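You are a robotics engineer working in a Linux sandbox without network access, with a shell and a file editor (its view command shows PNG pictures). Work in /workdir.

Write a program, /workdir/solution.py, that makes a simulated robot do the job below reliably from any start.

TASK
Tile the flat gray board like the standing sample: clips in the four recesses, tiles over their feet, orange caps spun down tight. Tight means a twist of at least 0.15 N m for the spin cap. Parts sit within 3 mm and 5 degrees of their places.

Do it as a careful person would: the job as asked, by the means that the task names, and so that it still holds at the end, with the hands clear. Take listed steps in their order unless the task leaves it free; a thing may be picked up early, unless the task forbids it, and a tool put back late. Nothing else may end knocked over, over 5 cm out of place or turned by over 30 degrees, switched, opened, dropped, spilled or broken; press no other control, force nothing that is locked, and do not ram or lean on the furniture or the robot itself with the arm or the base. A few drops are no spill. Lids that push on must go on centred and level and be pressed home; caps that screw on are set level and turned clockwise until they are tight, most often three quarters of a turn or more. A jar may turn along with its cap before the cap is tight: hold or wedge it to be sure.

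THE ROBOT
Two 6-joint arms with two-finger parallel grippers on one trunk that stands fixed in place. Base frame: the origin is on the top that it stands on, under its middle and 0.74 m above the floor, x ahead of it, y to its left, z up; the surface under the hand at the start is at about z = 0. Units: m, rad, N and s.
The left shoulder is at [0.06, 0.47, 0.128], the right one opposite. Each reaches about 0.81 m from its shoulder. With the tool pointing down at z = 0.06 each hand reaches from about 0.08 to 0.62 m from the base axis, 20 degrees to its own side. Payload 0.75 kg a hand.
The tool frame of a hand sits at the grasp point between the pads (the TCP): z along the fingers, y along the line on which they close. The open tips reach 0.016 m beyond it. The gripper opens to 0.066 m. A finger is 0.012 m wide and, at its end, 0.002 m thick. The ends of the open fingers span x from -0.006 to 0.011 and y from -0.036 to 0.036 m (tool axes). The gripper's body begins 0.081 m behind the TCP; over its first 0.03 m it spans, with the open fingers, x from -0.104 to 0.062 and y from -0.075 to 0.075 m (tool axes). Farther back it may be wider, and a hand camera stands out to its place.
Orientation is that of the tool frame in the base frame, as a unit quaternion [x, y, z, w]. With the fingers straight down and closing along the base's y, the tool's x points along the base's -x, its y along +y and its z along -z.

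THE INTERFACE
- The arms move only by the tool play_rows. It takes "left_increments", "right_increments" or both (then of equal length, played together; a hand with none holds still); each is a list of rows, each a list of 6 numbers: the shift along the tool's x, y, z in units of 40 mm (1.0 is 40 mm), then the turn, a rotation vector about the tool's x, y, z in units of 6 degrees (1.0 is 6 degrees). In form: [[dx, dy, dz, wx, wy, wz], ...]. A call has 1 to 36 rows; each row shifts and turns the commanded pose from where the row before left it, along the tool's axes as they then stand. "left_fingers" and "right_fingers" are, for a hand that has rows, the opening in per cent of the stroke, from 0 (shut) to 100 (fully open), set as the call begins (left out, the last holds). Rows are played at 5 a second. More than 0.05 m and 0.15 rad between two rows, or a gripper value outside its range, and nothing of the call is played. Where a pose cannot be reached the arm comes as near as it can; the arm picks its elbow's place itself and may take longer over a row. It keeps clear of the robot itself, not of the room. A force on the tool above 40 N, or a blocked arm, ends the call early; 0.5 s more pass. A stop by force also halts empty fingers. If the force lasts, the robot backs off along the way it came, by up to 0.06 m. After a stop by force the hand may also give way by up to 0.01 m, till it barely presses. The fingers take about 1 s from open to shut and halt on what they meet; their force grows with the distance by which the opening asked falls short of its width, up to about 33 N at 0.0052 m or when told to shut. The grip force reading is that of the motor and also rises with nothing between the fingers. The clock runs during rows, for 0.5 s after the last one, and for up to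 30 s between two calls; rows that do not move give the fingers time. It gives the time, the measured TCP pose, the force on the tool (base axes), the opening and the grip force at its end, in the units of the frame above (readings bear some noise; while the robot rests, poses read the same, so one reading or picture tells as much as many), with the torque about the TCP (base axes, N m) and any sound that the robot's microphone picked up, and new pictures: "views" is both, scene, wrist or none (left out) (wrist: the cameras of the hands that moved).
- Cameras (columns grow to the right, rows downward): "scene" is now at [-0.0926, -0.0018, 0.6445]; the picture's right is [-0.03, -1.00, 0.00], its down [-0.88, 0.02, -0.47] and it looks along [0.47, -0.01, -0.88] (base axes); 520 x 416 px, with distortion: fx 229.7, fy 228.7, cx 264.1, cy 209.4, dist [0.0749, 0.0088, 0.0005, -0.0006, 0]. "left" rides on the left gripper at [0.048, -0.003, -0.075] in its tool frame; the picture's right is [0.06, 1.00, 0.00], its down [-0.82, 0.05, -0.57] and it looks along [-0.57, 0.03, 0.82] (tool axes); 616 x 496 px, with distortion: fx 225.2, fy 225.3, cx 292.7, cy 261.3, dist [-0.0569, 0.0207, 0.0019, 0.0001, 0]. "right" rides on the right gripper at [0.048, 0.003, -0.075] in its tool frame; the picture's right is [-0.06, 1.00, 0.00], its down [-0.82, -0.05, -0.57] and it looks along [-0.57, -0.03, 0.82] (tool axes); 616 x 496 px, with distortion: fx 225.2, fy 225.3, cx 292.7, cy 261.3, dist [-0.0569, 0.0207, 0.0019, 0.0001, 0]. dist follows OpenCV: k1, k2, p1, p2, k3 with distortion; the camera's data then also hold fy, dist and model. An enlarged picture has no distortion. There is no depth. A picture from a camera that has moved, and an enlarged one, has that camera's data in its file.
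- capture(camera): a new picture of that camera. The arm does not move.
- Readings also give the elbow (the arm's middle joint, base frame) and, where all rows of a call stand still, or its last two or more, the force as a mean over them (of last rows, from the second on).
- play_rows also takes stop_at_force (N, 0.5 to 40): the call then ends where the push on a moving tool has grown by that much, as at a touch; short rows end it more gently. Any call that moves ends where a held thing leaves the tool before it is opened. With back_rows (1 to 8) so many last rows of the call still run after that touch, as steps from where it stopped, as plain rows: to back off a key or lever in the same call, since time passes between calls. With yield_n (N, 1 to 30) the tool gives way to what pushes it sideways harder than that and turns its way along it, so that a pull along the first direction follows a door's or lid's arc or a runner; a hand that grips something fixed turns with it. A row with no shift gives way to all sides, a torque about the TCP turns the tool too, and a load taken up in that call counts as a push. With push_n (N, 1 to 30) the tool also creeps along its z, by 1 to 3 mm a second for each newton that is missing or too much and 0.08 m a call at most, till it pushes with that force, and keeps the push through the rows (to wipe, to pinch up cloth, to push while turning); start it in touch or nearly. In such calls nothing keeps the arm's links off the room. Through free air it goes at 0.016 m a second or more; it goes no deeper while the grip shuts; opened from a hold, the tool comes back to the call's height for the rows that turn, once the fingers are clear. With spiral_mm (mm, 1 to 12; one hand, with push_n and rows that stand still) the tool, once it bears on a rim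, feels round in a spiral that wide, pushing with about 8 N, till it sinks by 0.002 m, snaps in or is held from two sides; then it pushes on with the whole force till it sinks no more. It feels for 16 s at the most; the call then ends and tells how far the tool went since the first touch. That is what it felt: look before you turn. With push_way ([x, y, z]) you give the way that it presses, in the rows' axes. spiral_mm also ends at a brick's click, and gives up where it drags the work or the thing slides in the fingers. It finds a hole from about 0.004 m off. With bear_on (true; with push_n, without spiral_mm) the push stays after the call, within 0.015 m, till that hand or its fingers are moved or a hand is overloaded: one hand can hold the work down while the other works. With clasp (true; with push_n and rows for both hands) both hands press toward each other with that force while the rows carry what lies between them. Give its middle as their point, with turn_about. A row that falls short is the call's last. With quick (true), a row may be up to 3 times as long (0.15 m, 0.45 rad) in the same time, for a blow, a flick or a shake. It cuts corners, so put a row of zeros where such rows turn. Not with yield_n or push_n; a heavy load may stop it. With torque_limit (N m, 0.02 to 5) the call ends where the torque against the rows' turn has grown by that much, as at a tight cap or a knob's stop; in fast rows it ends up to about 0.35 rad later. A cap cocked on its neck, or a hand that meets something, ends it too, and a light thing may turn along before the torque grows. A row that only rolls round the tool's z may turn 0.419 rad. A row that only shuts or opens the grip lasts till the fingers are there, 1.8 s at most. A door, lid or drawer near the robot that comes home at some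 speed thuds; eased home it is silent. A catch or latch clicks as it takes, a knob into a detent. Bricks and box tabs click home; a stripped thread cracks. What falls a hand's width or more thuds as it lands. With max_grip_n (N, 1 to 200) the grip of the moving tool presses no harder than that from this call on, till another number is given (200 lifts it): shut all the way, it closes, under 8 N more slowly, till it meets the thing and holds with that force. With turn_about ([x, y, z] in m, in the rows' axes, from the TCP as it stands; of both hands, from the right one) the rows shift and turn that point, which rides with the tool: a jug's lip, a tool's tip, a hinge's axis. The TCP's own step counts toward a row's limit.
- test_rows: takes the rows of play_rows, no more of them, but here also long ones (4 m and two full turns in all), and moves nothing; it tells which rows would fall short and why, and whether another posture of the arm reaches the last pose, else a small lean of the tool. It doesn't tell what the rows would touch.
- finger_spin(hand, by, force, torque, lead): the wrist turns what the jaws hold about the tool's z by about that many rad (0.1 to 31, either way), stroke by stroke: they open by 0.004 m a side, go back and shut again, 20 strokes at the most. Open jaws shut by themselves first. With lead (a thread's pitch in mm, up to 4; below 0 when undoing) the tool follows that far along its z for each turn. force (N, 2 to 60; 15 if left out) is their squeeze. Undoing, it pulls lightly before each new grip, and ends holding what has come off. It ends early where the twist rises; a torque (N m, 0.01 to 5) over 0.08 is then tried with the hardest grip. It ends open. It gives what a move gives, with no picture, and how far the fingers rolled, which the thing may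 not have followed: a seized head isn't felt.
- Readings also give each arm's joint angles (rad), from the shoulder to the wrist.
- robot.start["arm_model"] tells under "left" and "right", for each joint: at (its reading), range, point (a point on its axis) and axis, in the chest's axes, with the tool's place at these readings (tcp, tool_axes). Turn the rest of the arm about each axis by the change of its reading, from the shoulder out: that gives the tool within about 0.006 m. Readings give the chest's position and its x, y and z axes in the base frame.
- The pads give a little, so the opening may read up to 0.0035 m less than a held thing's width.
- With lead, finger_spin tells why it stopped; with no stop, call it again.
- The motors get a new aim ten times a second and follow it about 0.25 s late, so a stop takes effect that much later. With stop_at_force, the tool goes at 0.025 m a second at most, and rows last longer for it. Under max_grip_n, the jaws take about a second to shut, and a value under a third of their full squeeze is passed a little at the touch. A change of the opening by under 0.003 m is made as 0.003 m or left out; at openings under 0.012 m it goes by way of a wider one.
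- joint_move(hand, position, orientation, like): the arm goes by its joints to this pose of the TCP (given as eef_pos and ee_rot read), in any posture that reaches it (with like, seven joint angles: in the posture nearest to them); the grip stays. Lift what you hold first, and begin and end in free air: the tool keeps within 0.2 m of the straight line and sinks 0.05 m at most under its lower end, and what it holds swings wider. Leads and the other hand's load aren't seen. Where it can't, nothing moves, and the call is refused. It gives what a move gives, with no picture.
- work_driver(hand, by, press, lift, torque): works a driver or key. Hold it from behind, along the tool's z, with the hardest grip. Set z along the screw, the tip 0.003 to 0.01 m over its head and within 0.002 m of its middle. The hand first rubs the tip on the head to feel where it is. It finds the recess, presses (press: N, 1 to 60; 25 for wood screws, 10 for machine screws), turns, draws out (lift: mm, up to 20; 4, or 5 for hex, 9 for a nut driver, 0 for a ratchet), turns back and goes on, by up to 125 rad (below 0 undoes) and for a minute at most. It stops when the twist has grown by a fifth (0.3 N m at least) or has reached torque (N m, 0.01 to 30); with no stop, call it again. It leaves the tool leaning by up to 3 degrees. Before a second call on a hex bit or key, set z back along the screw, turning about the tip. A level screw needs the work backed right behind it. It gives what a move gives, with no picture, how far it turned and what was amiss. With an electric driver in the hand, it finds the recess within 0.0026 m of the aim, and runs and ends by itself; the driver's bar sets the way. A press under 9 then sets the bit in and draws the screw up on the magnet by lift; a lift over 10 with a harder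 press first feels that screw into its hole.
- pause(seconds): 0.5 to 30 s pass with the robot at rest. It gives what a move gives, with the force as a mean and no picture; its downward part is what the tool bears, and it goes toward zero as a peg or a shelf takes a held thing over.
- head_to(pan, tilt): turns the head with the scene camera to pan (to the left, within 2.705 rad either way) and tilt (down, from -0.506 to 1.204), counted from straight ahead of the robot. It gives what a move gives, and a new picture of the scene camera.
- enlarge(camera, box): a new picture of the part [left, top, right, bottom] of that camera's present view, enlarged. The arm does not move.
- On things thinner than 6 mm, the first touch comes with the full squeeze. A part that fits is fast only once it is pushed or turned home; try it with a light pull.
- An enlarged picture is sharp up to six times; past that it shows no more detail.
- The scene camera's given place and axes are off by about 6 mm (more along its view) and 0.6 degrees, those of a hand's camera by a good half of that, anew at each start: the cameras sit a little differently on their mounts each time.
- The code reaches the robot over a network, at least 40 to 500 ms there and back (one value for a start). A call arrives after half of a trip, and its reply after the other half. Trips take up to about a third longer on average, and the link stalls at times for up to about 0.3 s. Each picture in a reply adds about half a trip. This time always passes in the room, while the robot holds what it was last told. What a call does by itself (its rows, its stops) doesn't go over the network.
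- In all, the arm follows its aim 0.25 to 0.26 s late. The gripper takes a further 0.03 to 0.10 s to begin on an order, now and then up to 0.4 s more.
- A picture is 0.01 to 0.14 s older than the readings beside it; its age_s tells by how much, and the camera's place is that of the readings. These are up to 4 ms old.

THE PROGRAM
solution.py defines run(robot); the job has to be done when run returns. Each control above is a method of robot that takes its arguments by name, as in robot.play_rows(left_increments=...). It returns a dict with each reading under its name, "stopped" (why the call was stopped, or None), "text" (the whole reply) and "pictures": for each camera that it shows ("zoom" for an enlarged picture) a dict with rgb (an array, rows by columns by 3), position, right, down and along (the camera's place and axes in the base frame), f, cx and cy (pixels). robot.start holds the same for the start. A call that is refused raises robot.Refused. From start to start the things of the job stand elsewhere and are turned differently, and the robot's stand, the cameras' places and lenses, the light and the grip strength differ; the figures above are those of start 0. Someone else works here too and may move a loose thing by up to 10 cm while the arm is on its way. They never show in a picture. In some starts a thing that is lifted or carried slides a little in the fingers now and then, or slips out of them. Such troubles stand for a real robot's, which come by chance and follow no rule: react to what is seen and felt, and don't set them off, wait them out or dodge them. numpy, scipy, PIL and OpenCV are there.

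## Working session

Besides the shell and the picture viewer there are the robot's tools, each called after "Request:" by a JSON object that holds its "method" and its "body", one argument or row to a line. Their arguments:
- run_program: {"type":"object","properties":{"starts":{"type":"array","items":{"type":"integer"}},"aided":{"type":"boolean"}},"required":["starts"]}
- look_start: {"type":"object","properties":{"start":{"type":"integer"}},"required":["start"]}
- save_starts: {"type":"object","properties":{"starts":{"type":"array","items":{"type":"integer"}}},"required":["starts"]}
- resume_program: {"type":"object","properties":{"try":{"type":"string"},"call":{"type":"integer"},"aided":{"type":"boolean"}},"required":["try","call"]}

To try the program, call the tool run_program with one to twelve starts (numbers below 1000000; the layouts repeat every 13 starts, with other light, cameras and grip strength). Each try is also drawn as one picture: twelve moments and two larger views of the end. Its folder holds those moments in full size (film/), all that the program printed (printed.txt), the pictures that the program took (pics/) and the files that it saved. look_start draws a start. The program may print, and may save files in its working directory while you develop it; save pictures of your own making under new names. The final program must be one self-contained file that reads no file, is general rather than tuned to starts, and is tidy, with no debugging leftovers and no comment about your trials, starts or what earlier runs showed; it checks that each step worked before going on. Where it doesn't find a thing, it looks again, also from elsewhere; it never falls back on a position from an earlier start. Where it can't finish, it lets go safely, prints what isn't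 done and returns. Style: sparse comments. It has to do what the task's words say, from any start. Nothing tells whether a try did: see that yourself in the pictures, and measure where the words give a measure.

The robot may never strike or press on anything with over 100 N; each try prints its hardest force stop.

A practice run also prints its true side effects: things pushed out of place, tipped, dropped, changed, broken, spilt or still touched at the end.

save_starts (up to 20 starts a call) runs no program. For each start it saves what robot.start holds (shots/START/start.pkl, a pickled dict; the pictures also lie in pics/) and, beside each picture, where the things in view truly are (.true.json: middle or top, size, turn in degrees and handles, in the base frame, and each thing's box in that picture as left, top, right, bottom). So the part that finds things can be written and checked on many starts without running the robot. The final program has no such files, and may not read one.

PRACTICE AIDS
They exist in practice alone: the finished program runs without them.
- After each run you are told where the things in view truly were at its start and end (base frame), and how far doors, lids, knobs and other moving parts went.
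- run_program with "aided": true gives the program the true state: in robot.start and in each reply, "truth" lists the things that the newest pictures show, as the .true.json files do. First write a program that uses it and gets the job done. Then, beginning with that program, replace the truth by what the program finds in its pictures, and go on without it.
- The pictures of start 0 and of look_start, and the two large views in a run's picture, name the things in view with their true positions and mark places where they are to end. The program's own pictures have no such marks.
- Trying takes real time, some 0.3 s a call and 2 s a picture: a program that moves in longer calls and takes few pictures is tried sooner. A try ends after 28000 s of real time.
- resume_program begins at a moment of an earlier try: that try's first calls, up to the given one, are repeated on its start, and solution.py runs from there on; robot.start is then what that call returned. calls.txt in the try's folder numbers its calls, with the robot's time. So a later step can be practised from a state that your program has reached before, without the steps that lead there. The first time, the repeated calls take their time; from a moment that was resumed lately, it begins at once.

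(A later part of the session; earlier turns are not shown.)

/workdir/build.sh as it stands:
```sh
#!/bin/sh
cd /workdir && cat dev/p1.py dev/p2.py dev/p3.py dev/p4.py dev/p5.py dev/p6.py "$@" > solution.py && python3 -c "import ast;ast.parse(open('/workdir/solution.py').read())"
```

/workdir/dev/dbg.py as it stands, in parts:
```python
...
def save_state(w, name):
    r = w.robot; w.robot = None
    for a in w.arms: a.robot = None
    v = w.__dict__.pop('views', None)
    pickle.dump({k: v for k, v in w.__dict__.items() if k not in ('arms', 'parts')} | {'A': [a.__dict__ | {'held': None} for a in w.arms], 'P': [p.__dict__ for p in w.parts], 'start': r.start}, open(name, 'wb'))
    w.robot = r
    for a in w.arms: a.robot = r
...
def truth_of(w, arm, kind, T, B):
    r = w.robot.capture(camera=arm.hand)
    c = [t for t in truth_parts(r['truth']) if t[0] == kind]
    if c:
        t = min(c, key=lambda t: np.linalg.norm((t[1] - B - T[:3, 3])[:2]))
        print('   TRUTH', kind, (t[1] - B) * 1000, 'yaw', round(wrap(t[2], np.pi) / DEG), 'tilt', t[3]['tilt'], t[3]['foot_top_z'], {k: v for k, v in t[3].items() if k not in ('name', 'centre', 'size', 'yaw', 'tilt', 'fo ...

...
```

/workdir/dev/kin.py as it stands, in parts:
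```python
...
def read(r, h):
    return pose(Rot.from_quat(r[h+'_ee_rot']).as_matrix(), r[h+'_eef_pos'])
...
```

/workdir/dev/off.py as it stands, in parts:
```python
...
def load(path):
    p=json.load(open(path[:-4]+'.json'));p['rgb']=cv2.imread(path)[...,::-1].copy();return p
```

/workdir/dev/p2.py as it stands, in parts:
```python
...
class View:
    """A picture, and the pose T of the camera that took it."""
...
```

```bash
cd /workdir && cat dev/p4.py dev/p5.py
```

```text
# ---------------------------------------------------------------- the workplace

CARRY = 72 * MM
BOARD = box(-0.115, 0.115, -0.14, 0.14, 0.002, BOARD_TOP)
SAMPLE = shift(0.2625, 0, 0.1194) @ pose(ry(-60 * DEG))


class Trouble(Exception):
    """A step did not work out."""


class Part:
    def __init__(self, kind, T):
        self.kind, self.T = kind, T
        self.done, self.in_hand = False, None

    def points(self):
        return apply(self.in_hand, part_points(self.kind))


class Workplace:
    """Both arms, the cameras and what is known about the things on the bench."""

    def __init__(self, robot):
        self.robot, self.parts = robot, []
        self.arms = [Arm(robot, hand) for hand in SIDE]
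        self.base, self.scene_fix, self.gains = np.eye(4), np.eye(4), 1.0
        self.fixtures = self.robot_blocks()

    def robot_blocks(self):
        out = [block(self.base, (0.01, 0.01), (0, 0), (0, 0.03), 0.055)]
        out += [block(self.base, (-0.1, 0.02 - 0.16 * z), (0, 0), (z, z + 0.1), 0.03) for z in (0, 0.1, 0.2, 0.3)]
        for arm in self.arms:
            out += [block(arm.shoulder, (-0.1, 0), (0, 0), (-0.13, -0.108), 0.108),
                    block(arm.shoulder, (0, 0), (0, 0), (-0.13, 0.04), 0.07)]
        return out

    def blocks(self, but=None, above=-1.0):
        loose = [b for p in self.parts if p.in_hand is None and p is not but for b in blocks_of(p.kind, p.T)]
        return stacked(self.fixtures + loose, above)

    def travel(self, arm, goal):
        for other in self.arms:
            if other is not arm:
                self.park(other)
        self.drive(arm, goal)

    def drive(self, arm, goal):
        arm.fix = np.eye(4)
        poses = route(arm, goal, self.blocks())
        if poses is None:
            raise Trouble(f'no clear way for the {arm.hand} hand')
        if not arm.follow(poses + poses[-1:]):
            raise Trouble(f'the {arm.hand} hand was stopped on its way')

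    def park(self, arm):
        goal = arm.shoulder @ flat(0, 0, 0, 0.15 * SIDE[arm.hand]) @ shift(0.25, 0, 0.09) @ DOWN
        if apart(arm.tool, goal) > 0.04:
            self.drive(arm, goal)

    def turn_head(self, pan):
        self.picture = self.robot.head_to(pan=pan, tilt=1.05)['pictures']['scene']
        return self.scene_view(self.picture)

    def scene_view(self, picture):
        view = View(picture, self.gains)
        view.T = self.scene_fix @ view.T
        return view

    def scene_zoom(self, P):
        return self.scene_view(enlarged(self.robot, 'scene', self.scene_view(self.picture), P, 90))

    def locate_board(self):
        """Finds the board, and from here on keeps every place in its frame."""
        for arm in sorted(self.arms, key=lambda a: -a.tool[2, 3]):
            self.park(arm)
        for pan in (0, 0.4, -0.4):
            wide = self.turn_head(pan)
            fit = find_board(wide, Plan(0.05, 0.6, -0.45, 0.45), 28)
            if fit and fit.share > 0.6:
                break
        else:
            raise Trouble('the board is not to be seen')
        close = self.scene_zoom(apply(fit.T, box(-0.12, 0.12, -0.14, 0.14, 0, 0.02)))
        level = flat(*fit.T[:2, 3], 0, yaw_of(fit.T))
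        fit = Fit([close], rim_marks, fit.T, doubt(15, (1, 1, 10)), (3, 2))
        fit = Fit([close], board_marks, pose(level[:3, :3], fit.T[:3, 3]), doubt((30, 30, 10), (0.5, 0.5, 5)), (3, 2, 1.5))
        self.scene_fix = inv(fit.T)
        self.gains = self.balance(self.scene_view(self.picture))
        self.adopt(inv(flat(*fit.T[:2, 3], 0, yaw_of(fit.T))))

    def adopt(self, base):
        self.base = base
        for arm in self.arms:
            arm.shoulder = self.base @ arm.mounting
        here = np.eye(4)
        self.fixtures = self.robot_blocks() + [
            block(here, (-0.115, 0.115), (-0.14, 0.14), (0, BOARD_TOP)),
            *(block(here, (-0.115, 0.115), (0.122 * s, 0.14 * s), (0, RAIL_TOP)) for s in (1, -1)),
            *(block(shift(0.103 * r, 0.132 * s), (0, 0), (0, 0), (0, 0.025), 0.006) for r in (1, -1) for s in (1, -1)),
            block(here, (0.195, 0.37), (-0.155, 0.155), (0, 0.03)),
            block(SAMPLE, (-0.115, 0.23), (-0.15, 0.15), (-0.12, 0.002)),
            *(block(SAMPLE, (x, x), (y, y), (0, 0.031), 0.015) for x, y in RECESSES)]

    @staticmethod
    def balance(view):
        colour = np.median(view.colour_at(lattice((-0.1, -0.045, BOARD_TOP), (0.1, 0.045, BOARD_TOP), 7 * MM)), 0)
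        return BOARD_COLOUR / colour * colour.mean() / BOARD_COLOUR.mean()

    def survey(self, pan=0.0):
        """Finds the loose parts in enlarged pictures of the whole bench."""
        wide = self.turn_head(pan)
        corner = self.base[:2, 3]
        region = lattice((corner[0] - 0.02, corner[1] - 0.68, 0), (corner[0] + 0.72, corner[1] + 0.64, 0), 0.04)
        uv = np.clip(wide.project(region), 0, wide.size)
        size = wide.size / 3.2
        starts = [np.linspace(a, b - s, int(np.ceil((b - a - s) / (0.9 * s))) + 1) for a, b, s in zip(uv.min(0), uv.max(0), size)]
        views = [self.scene_view(self.robot.enlarge(camera='scene', box=np.r_[c, c + size].astype(int).tolist())['pictures']['zoom'])
                 for c in np.array(list(itertools.product(*starts)))]
        sample = np.vstack([apply(SAMPLE, box(-0.11, 0.25, -0.15, 0.15, 0, 0)), box(0.205, 0.36, -0.15, 0.15, 0, 0.025)])
        views = [view.without([sample, BOARD]) for view in views]
        plan = Plan(corner[0] - 0.12, corner[0] + 0.78, corner[1] - 0.76, corner[1] + 0.76, 2.5 * MM)
        self.views = views
        return [Part(kind, T) for kind in STOCK for T in find_parts(views, kind, plan)]

    def calibrate(self, arm):
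        """Learns where the arm's camera sits and how its readings err, from views of its fingers and the board."""
        fit = Fit([arm.lens.moved(arm.mount)], finger_marks(self.robot.start[arm.hand + '_gripper_width']), np.eye(4),
                  doubt(3, 0.4, arm.mount[:3, 3]), (9, 7, 5, 3, 2, 1, 1))
        arm.mount = inv(fit.T) @ arm.mount
        toward = np.arctan2(*-arm.shoulder[1::-1, 3])
        for back, aside, height, turn, lean in ((0.08, 0, 0.12, 0, 0), (0.06, 0.07, 0.09, -55, 0), (0.06, -0.07, 0.09, 55, 0),
                                                (0.15, 0, 0.08, 0, 12), (0.03, -0.04, 0.09, 125, 0),
                                                (0.03, 0.04, 0.09, -125, 0), (0.07, 0, 0.075, 0, -8)):
            poses = (flat(0, 0, height, toward) @ flat(-back - more, aside, 0, turn * DEG) @ DOWN @ pose(ry(-lean * DEG))
                     for more in np.arange(0, 0.15, 0.02))
            goal = next((T for T in poses if arm.reaches(T, 0.12) and hand_clear(self.blocks(), T, OPEN, 15 * MM)), None)
            if goal is None:
                continue
            self.travel(arm, goal)
            view = arm.view()
            fit = Fit([view], rim_marks, np.eye(4), doubt(4, 1), (8, 6, 4, 2))
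            if not arm.sightings or fit.share < 0.85:
                fit = find_board(view, Plan(-0.16, 0.16, -0.18, 0.18, 3 * MM), 12, (-8, -4, 0, 4, 8)) or fit
            fit = Fit([view], board_marks, fit.T, doubt(5, 2), (2, 1.5, 1, 1))
            LOG(arm.hand, 'board', unnudge(fit.T) * U, round(fit.share, 2), fit.count)
            if fit.share > 0.85 and fit.count > 300:
                arm.learn(fit)
                if len(arm.sightings) == 1:
                    arm.gains = self.balance(view.moved(arm.tool @ arm.mount))
        if len(arm.sightings) < 4:
            raise Trouble(f'the {arm.hand} camera did not make out the board')

    def sight(self, arm, part, prior, reaches, marks=None):
        """Fits a part, lying or held, in a close picture; None if it is not where it should be."""
        T = part.T if part.in_hand is None else arm.tool @ part.in_hand
        corners = np.vstack(solids(part.kind))
        view = arm.view(apply(T, box(*np.column_stack([corners.min(0) - 0.012, corners.max(0) + 0.012]).ravel())))
        others = [apply(p.T, s) for p in self.parts if p is not part and p.in_hand is None
                  and p.kind not in TILE_LENGTH and T[2, 3] < p.T[2, 3] + 0.02 for s in solids(p.kind)]
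        view = view.without(others + ([BOARD] if T[2, 3] < 5 * MM else []))
        fit = Fit([view], marks or marks_of(part.kind), T, prior, reaches)
        colour, seen = overlap(view, part.kind, fit.T)
        LOG('sight', part.kind, part.in_hand is not None, unnudge(inv(T) @ fit.T) * U, 'share %.2f n %d colour %.2f seen %.2f' % (fit.share, fit.count, colour, seen), getattr(fit, 'sigma', U) * U, view=view, fit=fit)
        return fit if fit.share > 0.6 and fit.count > 15 and colour > 0.3 else None

    def register(self, arm):
        """Corrects the arm's model for the present posture and load, by the board."""
        hulls = [apply(p.T if p.in_hand is None else arm.tool @ p.in_hand, s) for p in self.parts for s in solids(p.kind)]
        view = arm.view().without(hulls, 6)
        fit = Fit([view], board_marks, np.eye(4), doubt(2, 0.6, arm.tool[:3, 3]), (3, 2, 1.5, 1, 1))
        tip = (arm.tool @ TIP)[:3, 3]
        LOG('register', (apply(inv(fit.T), tip) - tip) * 1000, unnudge(inv(fit.T))[3:] / DEG, 'share %.2f n %d' % (fit.share, fit.count), view=view, fit=fit)
        if fit.share > 0.7 and fit.count > 60:
            arm.fix = inv(fit.T) @ arm.fix


# ---------------------------------------------------------------- taking hold

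def up(T, height):
    return shift(z=height) @ T


def hover(place, grip):
    return up(place @ grip, CARRY - place[2, 3])


def hand_at(x, y, z, yaw, lean=0.0):
    """The tool's pose with its fingertips at a point, leaning about the line on which they close."""
    return flat(x, y, z + 6 * MM * abs(np.sin(lean)), yaw) @ DOWN @ pose(ry(lean)) @ inv(TIP)


Grip = collections.namedtuple('Grip', 'T opening cost final')


def grips_of(kind):
    """Ways to hold a part, in its frame; `final` ones can also fit it to the board."""
    if kind == 'clip':
        holds = [(0, 22, yaw, gap, (yaw % 180 == 0) * 3 + (gap < 30), yaw % 180 != 0)
                 for yaw in (90, -90, 0, 180) for gap in (40, 22)]
    elif kind == 'cap':
        holds = [(0, 10, yaw, gap, gap < 45, True) for yaw in range(0, 360, 30) for gap in (50, 38)]
    else:
        holds = [(y, 2.5, yaw, 66, abs(y) / 12, True) for yaw in (90, -90) for y in (0, 18, -18, 34, -34)]
    return [Grip(hand_at(0, y * MM, z * MM, yaw * DEG, lean * DEG), gap * MM, cost + abs(lean) / 6,
                 final and (lean == 0 if kind == 'cap' else abs(lean) < 20))
            for y, z, yaw, gap, cost, final in holds for lean in (0, 7, -7, 14, -14, 22, -22)]


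def turns(kind, T, step=180):
    return [T @ flat(0, 0, 0, a * DEG) for a in range(0, 360, 30 if kind == 'cap' else step)]


def effort(arm, place, grip, blocks):
    """How awkward it is to hold a part at a place by this grip; None where it cannot be done."""
    low, high = place @ grip.T, hover(place, grip.T)
    if not (arm.reaches(high) and arm.reaches(low)):
        return None
    room = min(clearance(blocks, apply(T, finger_points(grip.opening))) for T in (low, up(low, 0.02)))
    if room < 2.5 * MM or min(clearance(blocks, apply(T, BODY)) for T in (low, high)) < 12 * MM:
        return None
    q = arm.joints_for(high)
    return grip.cost / 2 + 0.1 * q[5] ** 2 + 5 * max(0.75 - q[2], 0) + max(7 - room / MM, 0) / 2


class Planner(Workplace):
    """Chooses hands and grips, and spots where a part can change hands."""

    def options(self, part, places, among):
        blocks = self.blocks(part, places[0][2, 3] + 4 * MM)
        found = [(effort(arm, T, grip, blocks), arm, grip, T) for arm, grip in among for T in places]
        return sorted((f for f in found if f[0] is not None), key=lambda f: f[0])

    def spots(self, part):
        """Places where a part can be set down, on the bench or on what is built so far."""
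        tiled = sum(p.done for p in self.parts if p.kind in TILE_LENGTH) == 4
        z, half_x = (BOARD_TOP + TILE_H, 0.085) if tiled else (BOARD_TOP, 0.112)
        holes = [] if part.kind in TILE_LENGTH else [block(shift(x, y), (-0.019, 0.019), (-0.013, 0.013), (0, 0.017))
                                                      for x, y in RECESSES]
        levels = {h: [np.concatenate(c) for c in zip(self.blocks(part, h + MM), *([stacked(holes)] if holes else []))]
                  for h in (0.0, z)}
        points = part_points(part.kind)
        for x, y in itertools.product(np.arange(-0.26, 0.1, 0.02), np.arange(-0.3, 0.31, 0.02)):
            height = z if abs(x) < 0.115 and abs(y) < 0.14 else 0.0
            for T in turns(part.kind, shift(x, y, height), 30)[:1 if part.kind == 'cap' else 6]:
                P = apply(T, points)
                if not height or (abs(P[:, 0]).max() < half_x and abs(P[:, 1]).max() < 0.118):
                    room = clearance(levels[height], P)
                    if room > 10 * MM:
                        yield T, room

    def plan(self, part, goal, relays):
        """The next move of a part: (cost, arm, grip, place), where the place is the goal or a stop on the way."""
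        pairs = [(arm, grip) for arm in self.arms for grip in grips_of(part.kind)]
        takes = self.options(part, [part.T], pairs)
        taking = {id(grip): cost for cost, _, grip, _ in takes}
        if not relays:
            puts = self.options(part, turns(part.kind, goal), [t[1:3] for t in takes if t[2].final])
            return min(((cost + taking[id(grip)], arm, grip, T) for cost, arm, grip, T in puts),
                       key=lambda p: p[0], default=None)
        puts = self.options(part, turns(part.kind, goal), [p for p in pairs if p[1].final])
        putting = {id(grip): cost for cost, _, grip, _ in puts[::-1]}
        first = [t[1:3] for t in takes[:8]]
        second = list({id(p[2]): p[1:3] for p in puts}.values())[:8]
        if not first or not second:
            return None
        spots = [(5 * (apart(T, part.T) + apart(T, goal)) + max(30 - room / MM, 0) / 15, T) for T, room in self.spots(part)
                 if all(min(apart(arm.shoulder, T) for arm, _ in hands) < 0.6 for hands in (first, second))]
        best, tried = None, 0
        for detour, T in sorted(spots, key=lambda s: s[0]):
            laid = self.options(part, turns(part.kind, T), first)
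            again = laid and self.options(part, turns(part.kind, T), second)
            if again:
                cost, arm, grip, place = min(((c + taking[id(g)], a, g, P) for c, a, g, P in laid), key=lambda p: p[0])
                cost += detour + min(c + putting[id(g)] for c, _, g, _ in again)
                best = min(best or (np.inf,), (cost, arm, grip, place), key=lambda p: p[0])
                tried += 1
                if tried == 25:
                    break
        return best
```

```bash
cd /workdir && cat dev/p6.py dev/dbg.py dev/x4.py dev/off.py
```

```text
# ---------------------------------------------------------------- moving parts

GRIP_WIDTH = {'clip': (0.4 * MM, 13 * MM), 'cap': (20 * MM, 31 * MM)}


def height_of(kind):
    return np.vstack(solids(kind))[:, 2].max()


class Handler(Planner):
    """Picks parts up and sets them down, checking each step."""

    def holds(self, arm, part):
        low, high = GRIP_WIDTH.get(part.kind, (53 * MM, 60 * MM))
        return low < arm.width < high

    def pick(self, part, arm, grip):
        arm.opening = grip.opening
        self.travel(arm, hover(part.T, grip.T))
        above = height_of(part.kind) - (grip.T @ TIP)[2, 3] + 8 * MM
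        for height, prior, reaches in ((above, doubt((5, 5, 2), (0.5, 0.5, 8)), (6, 4, 2.5, 1.5, 1, 1)),
                                       (0, doubt((2, 2, 1), (0.5, 0.5, 2)), (3, 2, 1.5, 1, 1))):
            fit = self.sight(arm, part, prior, reaches)
            if fit is None:
                raise Trouble(f'a {part.kind} part is no longer in its place')
            part.T = fit.T
            arm.glide(up(part.T @ grip.T, height + 2 * MM))
        arm.settle(part.T @ grip.T, 1.5 * MM, 1.2 * MM)
        ST(arm, part.T @ grip.T, 'grasp')
        arm.fingers(0)
        ST(arm, part.T @ grip.T, 'shut')
        if not self.holds(arm, part):
            raise Trouble(f'the fingers missed a {part.kind} part')
        part.in_hand, arm.held = inv(arm.tool) @ part.T, part
        part.in_hand[1, 3] = inv(grip.T)[1, 3]
        arm.glide(hover(part.T, grip.T))
        ST(arm, hover(part.T, grip.T), 'lifted')
        self.check_hold(arm)

    def check_hold(self, arm):
        """Measures anew how the part sits in the fingers."""
        part = arm.held
        turn = (2, 2, 0.1) if part.kind == 'cap' else (2.5, 0.4, 1)
        fit = self.holds(arm, part) and self.sight(arm, part, doubt(2, turn, apply(inv(part.in_hand), TIP[:3, 3])), (4, 2.5, 1.5, 1, 1))
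        if not fit:
            raise Trouble(f'a {part.kind} part slipped')
        part.in_hand = inv(arm.tool) @ fit.T

    def carry(self, arm, place, height):
        """Takes the held part to this height over a place."""
        self.travel(arm, hover(place, inv(arm.held.in_hand)))
        ST(arm, hover(place, inv(arm.held.in_hand)), 'over')
        arm.glide(up(place @ inv(arm.held.in_hand), height))
        if arm.held.kind in TILE_LENGTH:
            self.register(arm)
        self.check_hold(arm)

    def lower(self, arm, place, near, high=1.2 * MM, tries=6):
        """Brings the held part to a place nearby; tells whether it got down that far."""
        T, origin = place @ inv(arm.held.in_hand), arm.held.in_hand[:3, 3]
        if abs(arm.miss(T, origin)[0][2]) > 6 * MM:
            arm.glide(up(T, 1.5 * MM), 8 * MM)
            ST(arm, T, 'glid', origin)
        arm.settle(T, near, high, origin, tries)
        ST(arm, T, 'lowered', origin)
        return arm.miss(T, origin)[0][2] < high + 0.5 * MM

    def release(self, arm, opening):
        part = arm.held
        part.T = arm.tool @ part.in_hand
        arm.fingers(opening)
        part.in_hand = arm.held = None
        arm.glide(up(arm.tool, CARRY - part.T[2, 3]))

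    def set_down(self, arm, place, opening):
        part = arm.held
        self.carry(arm, place, 8 * MM)
        self.lower(arm, place, 3 * MM, 0.8 * MM)
        self.release(arm, opening)
        part.T = flat(*part.T[:2, 3], place[2, 3], yaw_of(part.T))

    def fetch(self, kind, goal):
        """Ends with a part of this kind in a hand that can fit it at the goal."""
        for _ in range(4):
            loose = sorted((p for p in self.parts if p.kind == kind and not p.done), key=lambda p: apart(p.T, goal))
            moves = sorted(((self.plan(p, goal, False), p) for p in loose), key=lambda m: m[0][0] if m[0] else np.inf)
            direct = bool(moves and moves[0][0])
            move, part = moves[0] if direct else next(((m, p) for p in loose for m in [self.plan(p, goal, True)] if m), (None, None))
            if move is None:
                break
            _, arm, grip, place = move
            LOG('fetch', kind, part.T[:3, 3] * 1000, arm.hand, 'direct' if direct else 'relay', place[:3, 3] * 1000, 'lean %.0f' % (np.arccos(-grip.T[2, 2]) / DEG), 'y %.0f' % ((grip.T @ TIP)[1, 3] * 1000), 'cost %.1f' % move[0])
            self.pick(part, arm, grip)
            if direct:
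                return arm, grip, place
            self.set_down(arm, place, grip.opening)
        raise Trouble(f'no {kind} part can be got at')


# ---------------------------------------------------------------- the job

SEARCH = np.array([(0, 0), (1, 0), (-1, 0), (0, 1), (0, -1), (0, 0)]) * 0.9 * MM


class Job(Handler):

    def seat_clip(self, x, y):
        floor = BOARD_TOP - RECESS_DEPTH
        arm, grip, place = self.fetch('clip', shift(x + 0.3 * MM * np.sign(x), y, floor))
        part = arm.held
        self.carry(arm, place, 11 * MM)
        for dx, dy in SEARCH:
            self.lower(arm, shift(dx, dy, 6 * MM) @ place, 0.6 * MM, 2 * MM)
            if self.lower(arm, shift(dx, dy) @ place, 1.5 * MM, 0.9 * MM, 4):
                break
        self.release(arm, grip.opening)
        part.T = place
        fit = self.sight(arm, part, doubt(2, (4, 4, 3)), (2.5, 1.5, 1, 1), seated_marks)
        TRUTH(self, arm, part.kind, fit.T if fit else place)
        part.T, part.done = flat(*fit.T[:2, 3], floor, yaw_of(fit.T)), True

    def lay_half(self, kind, y):
        stems = [p.T[0, 3] for p in self.parts if p.kind == 'clip' and p.T[1, 3] * y > 0]
        arm, grip, place = self.fetch(kind, shift(np.mean(stems), y, BOARD_TOP))
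        part = arm.held
        entry = CLIP_H - RECESS_DEPTH
        self.carry(arm, place, entry + 8 * MM)
        for dx, _ in SEARCH[[0, 1, 2, 0]]:
            self.lower(arm, shift(dx, 0, entry + 3 * MM) @ place, 0.6 * MM, 1.8 * MM)
            TRUTH(self, arm, part.kind, arm.tool @ part.in_hand)
            if self.lower(arm, shift(dx, 0, entry - 4 * MM) @ place, 2 * MM, 2 * MM, 3):
                break
        self.lower(arm, up(place, 5 * MM), 0.8 * MM, 2 * MM)
        self.register(arm)
        self.check_hold(arm)
        self.lower(arm, up(place, 3 * MM), 0.6 * MM, 1.5 * MM)
        self.lower(arm, place, 1.5 * MM, 0.7 * MM, 4)
        self.release(arm, grip.opening)
        arm.fix = np.eye(4)
        fit = self.sight(arm, part, doubt(2, 2), (2.5, 1.5, 1, 1))
        TRUTH(self, arm, part.kind, fit.T if fit else place)
        part.T, part.done = flat(*fit.T[:2, 3], BOARD_TOP, yaw_of(fit.T)), True

    def lay_long(self, kind, x):
        arm, grip, place = self.fetch(kind, shift(x + 10 * MM * np.sign(x), 0, BOARD_TOP))
        part = arm.held
        self.carry(arm, place, 14 * MM)
        self.lower(arm, up(place, 8 * MM), 0.7 * MM, 2 * MM)
        TRUTH(self, arm, part.kind, arm.tool @ part.in_hand)
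        self.lower(arm, place, 1.5 * MM, 0.7 * MM, 4)
        self.release(arm, grip.opening)
        arm.fix = np.eye(4)
        fit = self.sight(arm, part, doubt(2, 2), (2.5, 1.5, 1, 1))
        TRUTH(self, arm, part.kind, fit.T if fit else place)
        part.T, part.done = flat(*fit.T[:2, 3], BOARD_TOP, yaw_of(fit.T)), True


# ---- development aids
import pickle, time
U = np.array([1e3, 1e3, 1e3, 57.3, 57.3, 57.3])
np.set_printoptions(precision=2, suppress=True, linewidth=200)
def truth_parts(things):
    out = []
    for t in things:
        kind = next((k for k in STOCK if k in t['name']), None)
        if kind: out.append((kind, np.array(t['centre']), (t['yaw'] - 90) * DEG, t))
    return out
def board_truth(robot):
    g = [t for t in robot.start['truth'] if 'grey' in t['name']][0]['centre']
    return np.array([g[0] - .005, g[1] - .31, 0])
def st(arm, T=None, tag=''):
    tip = (arm.tool @ TIP)[:3, 3] * 1000
    m = '' if T is None else np.r_[arm.miss(T)[0] * 1000, arm.miss(T)[1] / DEG]
    print(tag, arm.hand, 't', arm.reply['t'], 'tip', tip, m, 'F', arm.force, 'w %.1f' % (arm.width * 1000), arm.reply[arm.hand + '_grip_force'], arm.reply['stopped'])

SHOTS = [0]
def draw_fit(view, marks, T, good=None, scale=1):
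    im = cv2.resize(view.rgb.clip(0, 255).astype(np.uint8)[..., ::-1].copy(), None, fx=scale, fy=scale, interpolation=cv2.INTER_CUBIC)
    h = cv2.resize(view.hidden, None, fx=scale, fy=scale, interpolation=cv2.INTER_NEAREST)
    cv2.drawContours(im, cv2.findContours(h, cv2.RETR_LIST, cv2.CHAIN_APPROX_NONE)[0], -1, (255, 0, 255), 1)
    if marks is not None:
        for k, u in enumerate(view.project(apply(T, marks[:, :3]))):
            cv2.circle(im, tuple((((u + .5) * scale - .5) * 8).astype(int).tolist()), 12, (0, 255, 0) if good is None or good[k] else (0, 0, 255), -1, cv2.LINE_AA, 3)
    return im
def LOG(*a, view=None, fit=None):
    tag = ''
    if view is not None:
        SHOTS[0] += 1; tag = '#%d' % SHOTS[0]
        cv2.imwrite('v%03d.jpg' % SHOTS[0], draw_fit(view, getattr(fit, 'marks', None), getattr(fit, 'T', None), getattr(fit, 'good', None)))
    print(tag, *a)
def save_state(w, name):
    r = w.robot; w.robot = None
    for a in w.arms: a.robot = None
    v = w.__dict__.pop('views', None)
    pickle.dump({k: v for k, v in w.__dict__.items() if k not in ('arms', 'parts')} | {'A': [a.__dict__ | {'held': None} for a in w.arms], 'P': [p.__dict__ for p in w.parts], 'start': r.start}, open(name, 'wb'))
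    w.robot = r
    for a in w.arms: a.robot = r
def load_state(cls, robot, name):
    d = pickle.load(open(name, 'rb')); w = object.__new__(cls)
    robot.start = d.pop('start')
    w.arms, w.parts = [], []
    for a in d.pop('A'): x = object.__new__(Arm); x.__dict__.update(a); x.robot = robot; w.arms.append(x)
    for p in d.pop('P'): x = object.__new__(Part); x.__dict__.update(p); w.parts.append(x)
    w.__dict__.update(d); w.robot = robot
    return w
def truth_of(w, arm, kind, T, B):
    r = w.robot.capture(camera=arm.hand)
    c = [t for t in truth_parts(r['truth']) if t[0] == kind]
    if c:
        t = min(c, key=lambda t: np.linalg.norm((t[1] - B - T[:3, 3])[:2]))
        print('   TRUTH', kind, (t[1] - B) * 1000, 'yaw', round(wrap(t[2], np.pi) / DEG), 'tilt', t[3]['tilt'], t[3]['foot_top_z'], {k: v for k, v in t[3].items() if k not in ('name', 'centre', 'size', 'yaw', 'tilt', 'foot_top_z', 'box')}, ' est', T[:3, 3] * 1000, round(wrap(yaw_of(T), np.pi) / DEG, 1))

def ST(arm, T=None, tag='', point=TIP[:3, 3]):
    m = '' if T is None else np.r_[arm.miss(T, point)[0] * 1000, arm.miss(T, point)[1] / DEG]
    print('   ', tag, arm.hand[0], 'c%d' % arm.robot.calls, 't', arm.reply['t'], apply(arm.tool, point) * 1000, m, 'F', arm.force, 'w %.1f' % (arm.width * 1000), arm.reply['stopped'] or '')
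def TRUTH(w, arm, kind, T):
    things = w.robot.last_truth
    if things:
        c = [t for t in truth_parts(things) if t[0] == kind]
        if c:
            B = w.robot.B
            t = min(c, key=lambda t: np.linalg.norm((t[1] - B - T[:3, 3])[:2]))
            print('    TRUTH', kind, (t[1] - B) * 1000, 'yaw', round(wrap(t[2], np.pi) / DEG), 'tilt', t[3]['tilt'], t[3]['foot_top_z'], {k: v for k, v in t[3].items() if k not in ('name', 'centre', 'size', 'yaw', 'tilt', 'foot_top_z', 'box')}, ' est', T[:3, 3] * 1000, round(wrap(yaw_of(T), np.pi) / DEG, 1))
class Counting:
    def __init__(s, robot):
        s.inner, s.start, s.Refused, s.calls = robot, robot.start, robot.Refused, 0
        s.last_truth = robot.start.get('truth')
        try: s.B = board_truth(robot)
        except Exception: s.B = None
    def __getattr__(s, name):
        def call(**k):
            r = getattr(s.inner, name)(**k); s.calls += 1
            if r.get('pictures'): s.last_truth = r.get('truth')
            if r.get('stopped') or 'out of reach' in r['text'] or 'sound' in r['text']: print('    !! c%d' % s.calls, name, r.get('stopped'), [l for l in r['text'].split('\n') if not l.startswith(('left_', 'right_', 'chest', 'head', 't:', 'truth'))])
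            return r
        return call
def checkpoint(w):
    w.B, w.calls = w.robot.B, w.robot.calls
    save_state(w, 'state%d.pkl' % w.robot.calls); print('CHECKPOINT', w.robot.calls, max(a.reply['t'] for a in w.arms), 'cpu %.0f' % time.process_time())
def resume(robot, name):
    robot = Counting(robot); w = load_state(Job, robot, name); robot.B, robot.calls = w.B, w.calls
    return w
def run(robot):
    w = Job(Counting(robot))
    w.locate_board()
    w.parts = w.survey()
    print([(p.kind, (p.T[:2, 3] * 1000).round()) for p in w.parts])
    for a in w.arms: w.calibrate(a)
    checkpoint(w)
    for x, y in sorted(RECESSES, key=lambda r: -r[1]):
        w.seat_clip(x, y); checkpoint(w)
    for kind, y in (('red', HALF_Y), ('yellow', -HALF_Y)):
        w.lay_half(kind, y); checkpoint(w)
    for x in (ROW_PITCH, -ROW_PITCH):
        w.lay_long('white', x); checkpoint(w)
exec(''.join(open('/workdir/dev/'+f).read() for f in ('p1.py','p2.py','p3.py','p4.py','p5.py','p6.py','dbg.py')))
import json,glob,sys,types
sys.path.insert(0,'/workdir')
from mont import mont
def load(path):
    p=json.load(open(path[:-4]+'.json'));p['rgb']=cv2.imread(path)[...,::-1].copy();return p
```

```bash
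cd /workdir && python3 - <<'E'
s=open('dev/dbg.py').read()
old=s[s.index("def save_state(w, name):"):s.index("def truth_of(")]
new='''def save_state(w, name):
    d = {k: v for k, v in w.__dict__.items() if k not in ('arms', 'parts', 'robot', 'views')}
    d['A'] = [{k: v for k, v in a.__dict__.items() if k not in ('held', 'robot', 'lens')} | {'heldi': w.parts.index(a.held) if a.held else None} for a in w.arms]
    d['P'] = [p.__dict__ for p in w.parts]; d['start'] = w.robot.start
    pickle.dump(d, open(name, 'wb'))
def load_state(cls, robot, name):
    d = pickle.load(open(name, 'rb')); w = object.__new__(cls)
    robot.start = d.pop('start')
    w.arms, w.parts = [], []
    for p in d.pop('P'): x = object.__new__(Part); x.__dict__.update(p); w.parts.append(x)
    for a in d.pop('A'):
        x = object.__new__(Arm); x.__dict__.update(a); x.robot = robot; w.arms.append(x)
        x.lens = View(robot.start['pictures'][x.hand]); x.held = None if x.heldi is None else w.parts[x.heldi]
    w.__dict__.update(d); w.robot = robot
    return w
'''
open('dev/dbg.py','w').write(s.replace(old,new))
E
./build.sh dev/dbg.py dev/x4.py; ls runs | tail -8; ls runs/011_start1; head -50 runs/011_start1/calls.txt | cut -c1-200
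```

```text
010_start1
010_start16
010_start2
010_start30
011_start1
011_start12
011_start3
011_start9
calls.txt
film
film.png
pics
printed.txt
solution.py
state42.pkl
1 4.0 s play_rows
2 9.7 s play_rows
3 10.9 s head_to
4 11.5 s enlarge
5 12.7 s head_to
6 12.9 s enlarge
7 13.1 s enlarge
8 13.3 s enlarge
9 13.6 s enlarge
10 13.8 s enlarge
11 14.0 s enlarge
12 14.2 s enlarge
13 14.4 s enlarge
14 35.1 s play_rows
15 36.0 s play_rows
16 39.8 s play_rows
17 40.7 s play_rows
18 44.9 s play_rows
19 45.7 s play_rows
20 48.7 s play_rows
21 49.6 s play_rows
22 54.6 s play_rows
23 55.4 s play_rows
24 63.5 s play_rows
25 64.3 s play_rows
26 69.2 s play_rows
27 70.0 s play_rows
28 76.3 s play_rows
29 82.0 s play_rows
30 82.8 s play_rows
31 86.6 s play_rows
32 87.4 s play_rows
33 91.6 s play_rows
34 92.5 s play_rows
35 95.5 s play_rows
36 96.3 s play_rows
37 101.3 s play_rows
38 102.2 s play_rows
39 110.2 s play_rows
40 111.1 s play_rows
41 115.9 s play_rows
42 116.8 s play_rows
```

View /workdir/start0/pics/000_scene.png

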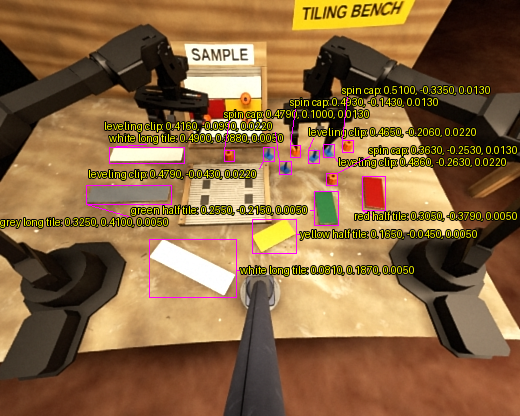

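Request:
{"method": "run_program", "body": {
  "starts": [1,3,9],
  "aided": true
}}

```text
start 1: the program crashed; ended at 298 s after 200 calls; force stops 0; side effects: none; picture: runs/012_start1/film.png
truly, at the start (base frame, m): red half tile middle [0.376, -0.382, 0.005], turned -105.0 degrees; yellow half tile middle [0.202, -0.225, 0.005], turned 10.0 degrees; white long tile middle [0.114, 0.221, 0.005], turned -115.0 degrees; white long tile middle [0.521, 0.301, 0.005], turned -118.0 degrees; leveling clip middle [0.373, -0.153, 0.022], turned -91.0 degrees; leveling clip middle [0.463, -0.083, 0.022], turned 103.0 degrees; leveling clip middle [0.317, -0.199, 0.022], turned 124.0 degrees; leveling clip middle [0.41, -0.199, 0.022], turned 118.0 degrees; spin cap middle [0.563, -0.229, 0.013], turned -165.0 degrees; spin cap middle [0.183, -0.034, 0.013], turned -14.0 degrees; spin cap middle [0.42, -0.262, 0.013], turned 47.0 degrees; spin cap middle [0.456, -0.481, 0.013], turned 101.0 degrees; green half tile middle [0.255, -0.315, 0.005], turned 0.0 degrees; grey long tile middle [0.325, 0.31, 0.005], turned -90.0 degrees
truly, at the end (base frame, m): red half tile middle [0.321, 0.062, 0.021], turned 90.0 degrees; yellow half tile middle [0.202, -0.225, 0.005], turned 10.0 degrees; white long tile middle [0.114, 0.221, 0.005], turned -115.0 degrees; white long tile middle [0.521, 0.301, 0.005], turned -118.0 degrees; leveling clip middle [0.29, 0.069, 0.035], turned -90.0 degrees; leveling clip middle [0.289, -0.07, 0.035], turned 90.0 degrees; leveling clip middle [0.352, 0.071, 0.035], turned -90.0 degrees; leveling clip middle [0.351, -0.071, 0.035], turned 90.0 degrees; spin cap middle [0.563, -0.229, 0.013], turned -165.0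 degrees; spin cap middle [0.183, -0.034, 0.013], turned -14.0 degrees; spin cap middle [0.42, -0.262, 0.013], turned 47.0 degrees; spin cap middle [0.456, -0.481, 0.013], turned 101.0 degrees; green half tile middle [0.255, -0.315, 0.005], turned 0.0 degrees; grey long tile middle [0.325, 0.31, 0.005], turned -90.0 degrees
25 0.35 0.09]
    lowered r c177 t 275.1 [ 0.65 60.84 58.61] [-0.37 -0.16 -0.39  0.1   0.18  0.07] F [ 5.1  9.9 -1.4] w 57.4 
    TRUTH red [ 1. 60. 60.] yaw -1 tilt 0 [0.054, 0.065] {}  est [ 0.65 60.84 58.61] 0.1
    glid r c178 t 275.9 [ 0.24 60.54 52.78] [-0.78 -0.46  0.78  0.02  0.27  0.03] F [ 3.   6.7 -0.9] w 57.4 
    lowered r c178 t 275.9 [ 0.24 60.54 52.78] [-0.78 -0.46  0.78  0.02  0.27  0.03] F [ 3.   6.7 -0.9] w 57.4 
    glid r c179 t 277.4 [ 1.96 60.74 27.79] [ 0.94 -0.26  6.79  0.17 -0.23  0.03] F [1.6 1.3 0. ] w 57.4 
    lowered r c185 t 282.5 [ 0.25 60.02 18.01] [-0.77 -0.98 -2.99 -0.39  0.18  0.  ] F [-0.3 -0.7 -1.5] w 57.4 
#30 register [-0.17 -0.2  -0.25] [ 0.08 -0.03  0.07] share 1.00 n 315
#31 sight red True [ 0.1  -0.96 -0.45  0.58 -0.06  0.11] share 0.95 n 60 colour 0.47 seen 0.41 [0.07 0.43 0.18 0.27 0.35 0.1 ]
    lowered r c189 t 285.4 [ 0.91 60.81 18.11] [-0.11 -0.19 -0.89  0.11  0.26  0.23] F [-4.3 -6.  -0.6] w 57.4 
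    lowered r c193 t 288.8 [ 1.9  61.29 15.15] [ 0.88  0.29 -0.85  0.09 -0.22 -0.12] F [2.2 4.5 4.6] w 57.4 
#32 sight red False [ 0.23  0.59 -1.34 -0.62 -0.5   0.18] share 0.98 n 97 colour 0.55 seen 0.86 [0.07 0.06 0.17 0.31 0.65 0.08]
    TRUTH red [ 1. 62. 21.] yaw 0 tilt 0 [0.016, 0.026] {}  est [ 2.14 61.88 13.82] 0.1
CHECKPOINT 196 292.4 cpu 21
 fetch yellow [-118.08 -225.28    0.  ] right direct [  0.6 -61.   16. ] lean 0 y -18 cost 1.6
#33 sight yellow False [ 0.02 -0.28 -1.85 -0.51  0.03  0.06] share 1.00 n 118 colour 0.33 seen 1.00 [0.06 0.06 0.16 0.28 0.4  0.08]
#34 sight yellow False [-0.    0.61  0.25 -0.18  0.08  0.02] share 1.00 n 98 colour 0.27 seen 0.62 [0.06 0.34 0.18 0.27 0.43 0.09]
Traceback (most recent call last):
  File "solution.py", line 1254, in run
    w.lay_half(kind, y); checkpoint(w)
    ~~~~~~~~~~^^^^^^^^^
  File "solution.py", line 1125, in lay_half
    arm, grip, place = self.fetch(kind, shift(np.mean(stems), y, BOARD_TOP))
                       ~~~~~~~~~~^^^^^^^^^^^^^^^^^^^^^^^^^^^^^^^^^^^^^^^^^^^
  File "solution.py", line 1094, in fetch
    self.pick(part, arm, grip)
    ~~~~~~~~~^^^^^^^^^^^^^^^^^
  File "solution.py", line 1026, in pick
    raise Trouble(f'a {part.kind} part is no longer in its place')
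<run_path>.Trouble: a yellow part is no longer in its place

start 3: the program crashed; ended at 215 s after 133 calls; force stops 0; side effects: none; picture: runs/012_start3/film.png
truly, at the start (base frame, m): red half tile middle [0.458, -0.479, 0.005], turned 93.0 degrees; yellow half tile middle [0.299, -0.293, 0.005], turned -18.0 degrees; white long tile middle [0.168, 0.152, 0.005], turned 91.0 degrees; white long tile middle [0.494, 0.208, 0.005], turned -114.0 degrees; leveling clip middle [0.179, -0.266, 0.022], turned 40.0 degrees; leveling clip middle [0.074, -0.293, 0.022], turned -167.0 degrees; leveling clip middle [0.329, -0.489, 0.022], turned -118.0 degrees; leveling clip middle [0.426, -0.57, 0.022], turned -86.0 degrees; spin cap middle [0.476, 0.005, 0.013], turned -16.0 degrees; spin cap middle [0.468, -0.29, 0.013], turned -28.0 degrees; spin cap middle [0.467, -0.172, 0.013], turned -179.0 degrees; spin cap middle [0.298, -0.62, 0.013], turned -140.0 degrees; green half tile middle [0.255, -0.415, 0.005], turned 0.0 degrees; grey long tile middle [0.325, 0.21, 0.005], turned -90.0 degrees
truly, at the end (base frame, m): red half tile middle [0.458, -0.479, 0.005], turned 93.0 degrees; yellow half tile middle [0.299, -0.293, 0.005], turned -18.0 degrees; white long tile middle [0.168, 0.152, 0.005], turned 91.0 degrees; white long tile middle [0.494, 0.208, 0.005], turned -114.0 degrees; leveling clip middle [0.352, -0.03, 0.035], turned 90.0 degrees; leveling clip middle [0.002, -0.26, 0.022], turned -165.0 degrees; leveling clip middle [0.29, -0.03, 0.035], turned -90.0 degrees; leveling clip middle [0.351, -0.169, 0.035], turned 90.0 degrees; spin cap middle [0.476, 0.005, 0.013], turned -16.0 degrees; spin cap middle [0.468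, -0.29, 0.013], turned -28.0 degrees; spin cap middle [0.467, -0.172, 0.013], turned -179.0 degrees; spin cap middle [0.298, -0.62, 0.013], turned -140.0 degrees; green half tile middle [0.255, -0.415, 0.005], turned 0.0 degrees; grey long tile middle [0.325, 0.21, 0.005], turned -90.0 degrees
2 0.16 0.13 0.23]
#12 sight clip False [ 0.24 -0.74  0.01 -0.16 -0.08  0.16] share 0.92 n 70 colour 0.97 seen 1.00 [0.04 0.07 0.24 0.17 0.1  0.22]
    grasp r c110 t 186.6 [ 104.69 -468.21   20.43] [-1.43  1.08  0.8   0.4   0.28 -0.41] F [1.3 0.2 2. ] w 40.1 
    shut r c111 t 188.1 [ 104.22 -468.04   19.92] [-1.9   1.26  0.28  0.31  0.34  0.07] F [ 0.5 -0.3  3.4] w 1.4 
    lifted r c112 t 189.7 [ 106.17 -469.27   89.98] [ 0.04  0.02 -4.02 -0.12  0.22  0.31] F [ 0.5  0.1 -3. ] w 1.4 
#13 sight clip True [-0.08  0.12 -0.14  0.54  0.03  0.15] share 1.00 n 39 colour 0.97 seen 0.58 [0.04 0.12 0.28 1.96 0.39 0.28]
    over r c114 t 195.7 [ 34.34 -74.9   93.63] [ 3.23 -3.41 -0.77 -0.91 -0.48 -0.32] F [-0.7 -0.3  0.7] w 1.4 
#14 sight clip True [ 0.02  0.24 -3.7  -0.14 -0.03 -0.19] share 0.98 n 41 colour 1.00 seen 0.64 [0.04 0.12 0.27 1.84 0.39 0.27]
    lowered r c122 t 202.4 [ 31.28 -69.18  17.11] [-0.02  0.82 -1.89  0.23  0.02  0.11] F [ 1.3  0.6 -1.1] w 1.4 
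    lowered r c126 t 205.7 [ 31.5  -69.18  13.39] [ 0.2   0.82  0.39  0.13 -0.07  0.23] F [ 0.1 -0.3 13. ] w 1.4 
#15 sight clip False [ 0.12 -0.61  1.23 -0.83  0.07  0.29] share 1.00 n 59 colour 0.98 seen 1.00 [0.04 0.07 0.25 0.15 0.1  0.16]
    TRUTH clip [ 31. -69.  35.] yaw 0 tilt 0 [0.013, 0.056] {}  est [ 31.18 -69.39  14.23] 0.3
CHECKPOINT 129 208.8 cpu 19
 fetch clip [-246.17 -193.71   -0.  ] right direct [-31.3 -70.   13. ] lean 0 y 0 cost 0.2
#16 sight clip False [ 0.07 -0.77 -1.56 -0.88  0.5  -0.2 ] share 1.00 n 71 colour 0.97 seen 1.00 [0.04 0.07 0.29 0.16 0.12 0.21]
#17 sight clip False [0. 0. 0. 0. 0. 0.] share 0.00 n 0 colour 0.00 seen 1.00 [2.  2.  1.  0.5 0.5 2. ]
Traceback (most recent call last):
  File "solution.py", line 1252, in run
    w.seat_clip(x, y); checkpoint(w)
    ~~~~~~~~~~~^^^^^^
  File "solution.py", line 1110, in seat_clip
    arm, grip, place = self.fetch('clip', shift(x + 0.3 * MM * np.sign(x), y, floor))
                       ~~~~~~~~~~^^^^^^^^^^^^^^^^^^^^^^^^^^^^^^^^^^^^^^^^^^^^^^^^^^^^
  File "solution.py", line 1094, in fetch
    self.pick(part, arm, grip)
    ~~~~~~~~~^^^^^^^^^^^^^^^^^
  File "solution.py", line 1026, in pick
    raise Trouble(f'a {part.kind} part is no longer in its place')
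<run_path>.Trouble: a clip part is no longer in its place

start 9: the program crashed; ended at 324 s after 189 calls; force stops 0; side effects: none; picture: runs/012_start9/film.png
truly, at the start (base frame, m): red half tile middle [0.285, -0.409, 0.005], turned 178.0 degrees; yellow half tile middle [0.195, -0.218, 0.005], turned -21.0 degrees; white long tile middle [0.129, 0.287, 0.005], turned 13.0 degrees; white long tile middle [0.443, 0.362, 0.005], turned -69.0 degrees; leveling clip middle [0.183, -0.085, 0.022], turned -45.0 degrees; leveling clip middle [0.427, -0.554, 0.022], turned 167.0 degrees; leveling clip middle [0.523, -0.419, 0.022], turned 124.0 degrees; leveling clip middle [0.451, -0.334, 0.022], turned -116.0 degrees; spin cap middle [0.454, 0.071, 0.013], turned -120.0 degrees; spin cap middle [0.356, -0.192, 0.013], turned 72.0 degrees; spin cap middle [0.451, -0.185, 0.013], turned 147.0 degrees; spin cap middle [0.453, -0.272, 0.013], turned 71.0 degrees; green half tile middle [0.255, -0.315, 0.005], turned 0.0 degrees; grey long tile middle [0.325, 0.31, 0.005], turned -90.0 degrees
truly, at the end (base frame, m): red half tile middle [0.319, 0.061, 0.021], turned -90.0 degrees; yellow half tile middle [0.195, -0.218, 0.005], turned -21.0 degrees; white long tile middle [0.129, 0.287, 0.005], turned 13.0 degrees; white long tile middle [0.443, 0.362, 0.005], turned -69.0 degrees; leveling clip middle [0.351, 0.07, 0.035], turned -90.0 degrees; leveling clip middle [0.288, 0.071, 0.035], turned 90.0 degrees; leveling clip middle [0.288, -0.07, 0.035], turned -90.0 degrees; leveling clip middle [0.351, -0.069, 0.035], turned -90.0 degrees; spin cap middle [0.454, 0.071, 0.013], turned -120.0 degrees; spin cap middle [0.356,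 -0.192, 0.013], turned 72.0 degrees; spin cap middle [0.451, -0.185, 0.013], turned 147.0 degrees; spin cap middle [0.453, -0.272, 0.013], turned 71.0 degrees; green half tile middle [0.255, -0.315, 0.005], turned 0.0 degrees; grey long tile middle [0.325, 0.31, 0.005], turned -90.0 degrees
-9.69 -1.06 -0.04  0.14] F [-4.6 -6.8 -2.9] w 57.3 
#24 register [-0.19 -0.38 -0.15] [-0.1   0.11  0.04] share 1.00 n 275
#25 sight red True [-0.08  0.43 -0.22 -0.47 -0.09  0.06] share 0.95 n 98 colour 0.82 seen 0.98 [0.04 0.05 0.08 0.09 0.3  0.06]
    lowered r c173 t 305.3 [-0.   61.79 57.12] [ 0.42  0.79 -1.88  0.12  0.    0.07] F [ 2.1  5.3 -2.5] w 57.3 
    TRUTH red [ 1. 60. 65.] yaw 0 tilt 1 [0.059, 0.071] {}  est [-0.   61.79 57.12] 0.1
    lowered r c174 t 306.2 [-1.06 59.55 52.42] [-0.64 -1.45  0.42 -0.37  0.17  0.09] F [ 5.4  8.5 -0.8] w 57.3 
    glid r c175 t 307.8 [-0.31 61.29 30.39] [ 0.11  0.29  9.39  0.27 -0.16  0.01] F [0.5 0.6 1. ] w 57.3 
    lowered r c176 t 308.7 [-0.53 61.   22.59] [-0.11  0.    1.59  0.27 -0.17  0.1 ] F [-0.1 -0.6 -0.1] w 57.3 
#26 register [-0.14 -0.32  0.06] [-0.05  0.09 -0.01] share 1.00 n 223
#27 sight red True [ 0.17  0.09  0.66  0.67 -0.06 -0.37] share 0.98 n 83 colour 0.82 seen 0.86 [0.06 0.05 0.09 0.09 0.29 0.07]
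    lowered r c184 t 316.1 [-0.98 59.93 16.27] [-0.56 -1.07 -2.73 -0.21  0.18  0.05] F [-0.4 -1.1 -2.4] w 57.3 
    lowered r c184 t 316.1 [-0.98 59.93 16.27] [-0.56 -1.07  0.27 -0.21  0.18  0.05] F [-0.4 -1.1 -2.4] w 57.3 
#28 sight red False [-0.85 -1.82 -2.21 -0.87 -0.17  0.51] share 0.90 n 89 colour 0.76 seen 0.88 [0.06 0.07 0.16 0.16 0.54 0.07]
    TRUTH red [-1. 61. 21.] yaw 0 tilt 0 [0.016, 0.026] {}  est [-0.14 61.75 14.05] 0.6
CHECKPOINT 187 319.0 cpu 19
 fetch yellow [-125.5  -217.48    0.  ] right direct [  0.15 -61.    16.  ] lean 0 y -18 cost 1.7
#29 sight yellow False [ 0.01 -0.07 -1.96 -0.59  0.09 -0.03] share 1.00 n 118 colour 0.30 seen 1.00 [0.06 0.06 0.16 0.31 0.4  0.08]
Traceback (most recent call last):
  File "solution.py", line 1254, in run
    w.lay_half(kind, y); checkpoint(w)
    ~~~~~~~~~~^^^^^^^^^
  File "solution.py", line 1125, in lay_half
    arm, grip, place = self.fetch(kind, shift(np.mean(stems), y, BOARD_TOP))
                       ~~~~~~~~~~^^^^^^^^^^^^^^^^^^^^^^^^^^^^^^^^^^^^^^^^^^^
  File "solution.py", line 1094, in fetch
    self.pick(part, arm, grip)
    ~~~~~~~~~^^^^^^^^^^^^^^^^^
  File "solution.py", line 1026, in pick
    raise Trouble(f'a {part.kind} part is no longer in its place')
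<run_path>.Trouble: a yellow part is no longer in its place
```

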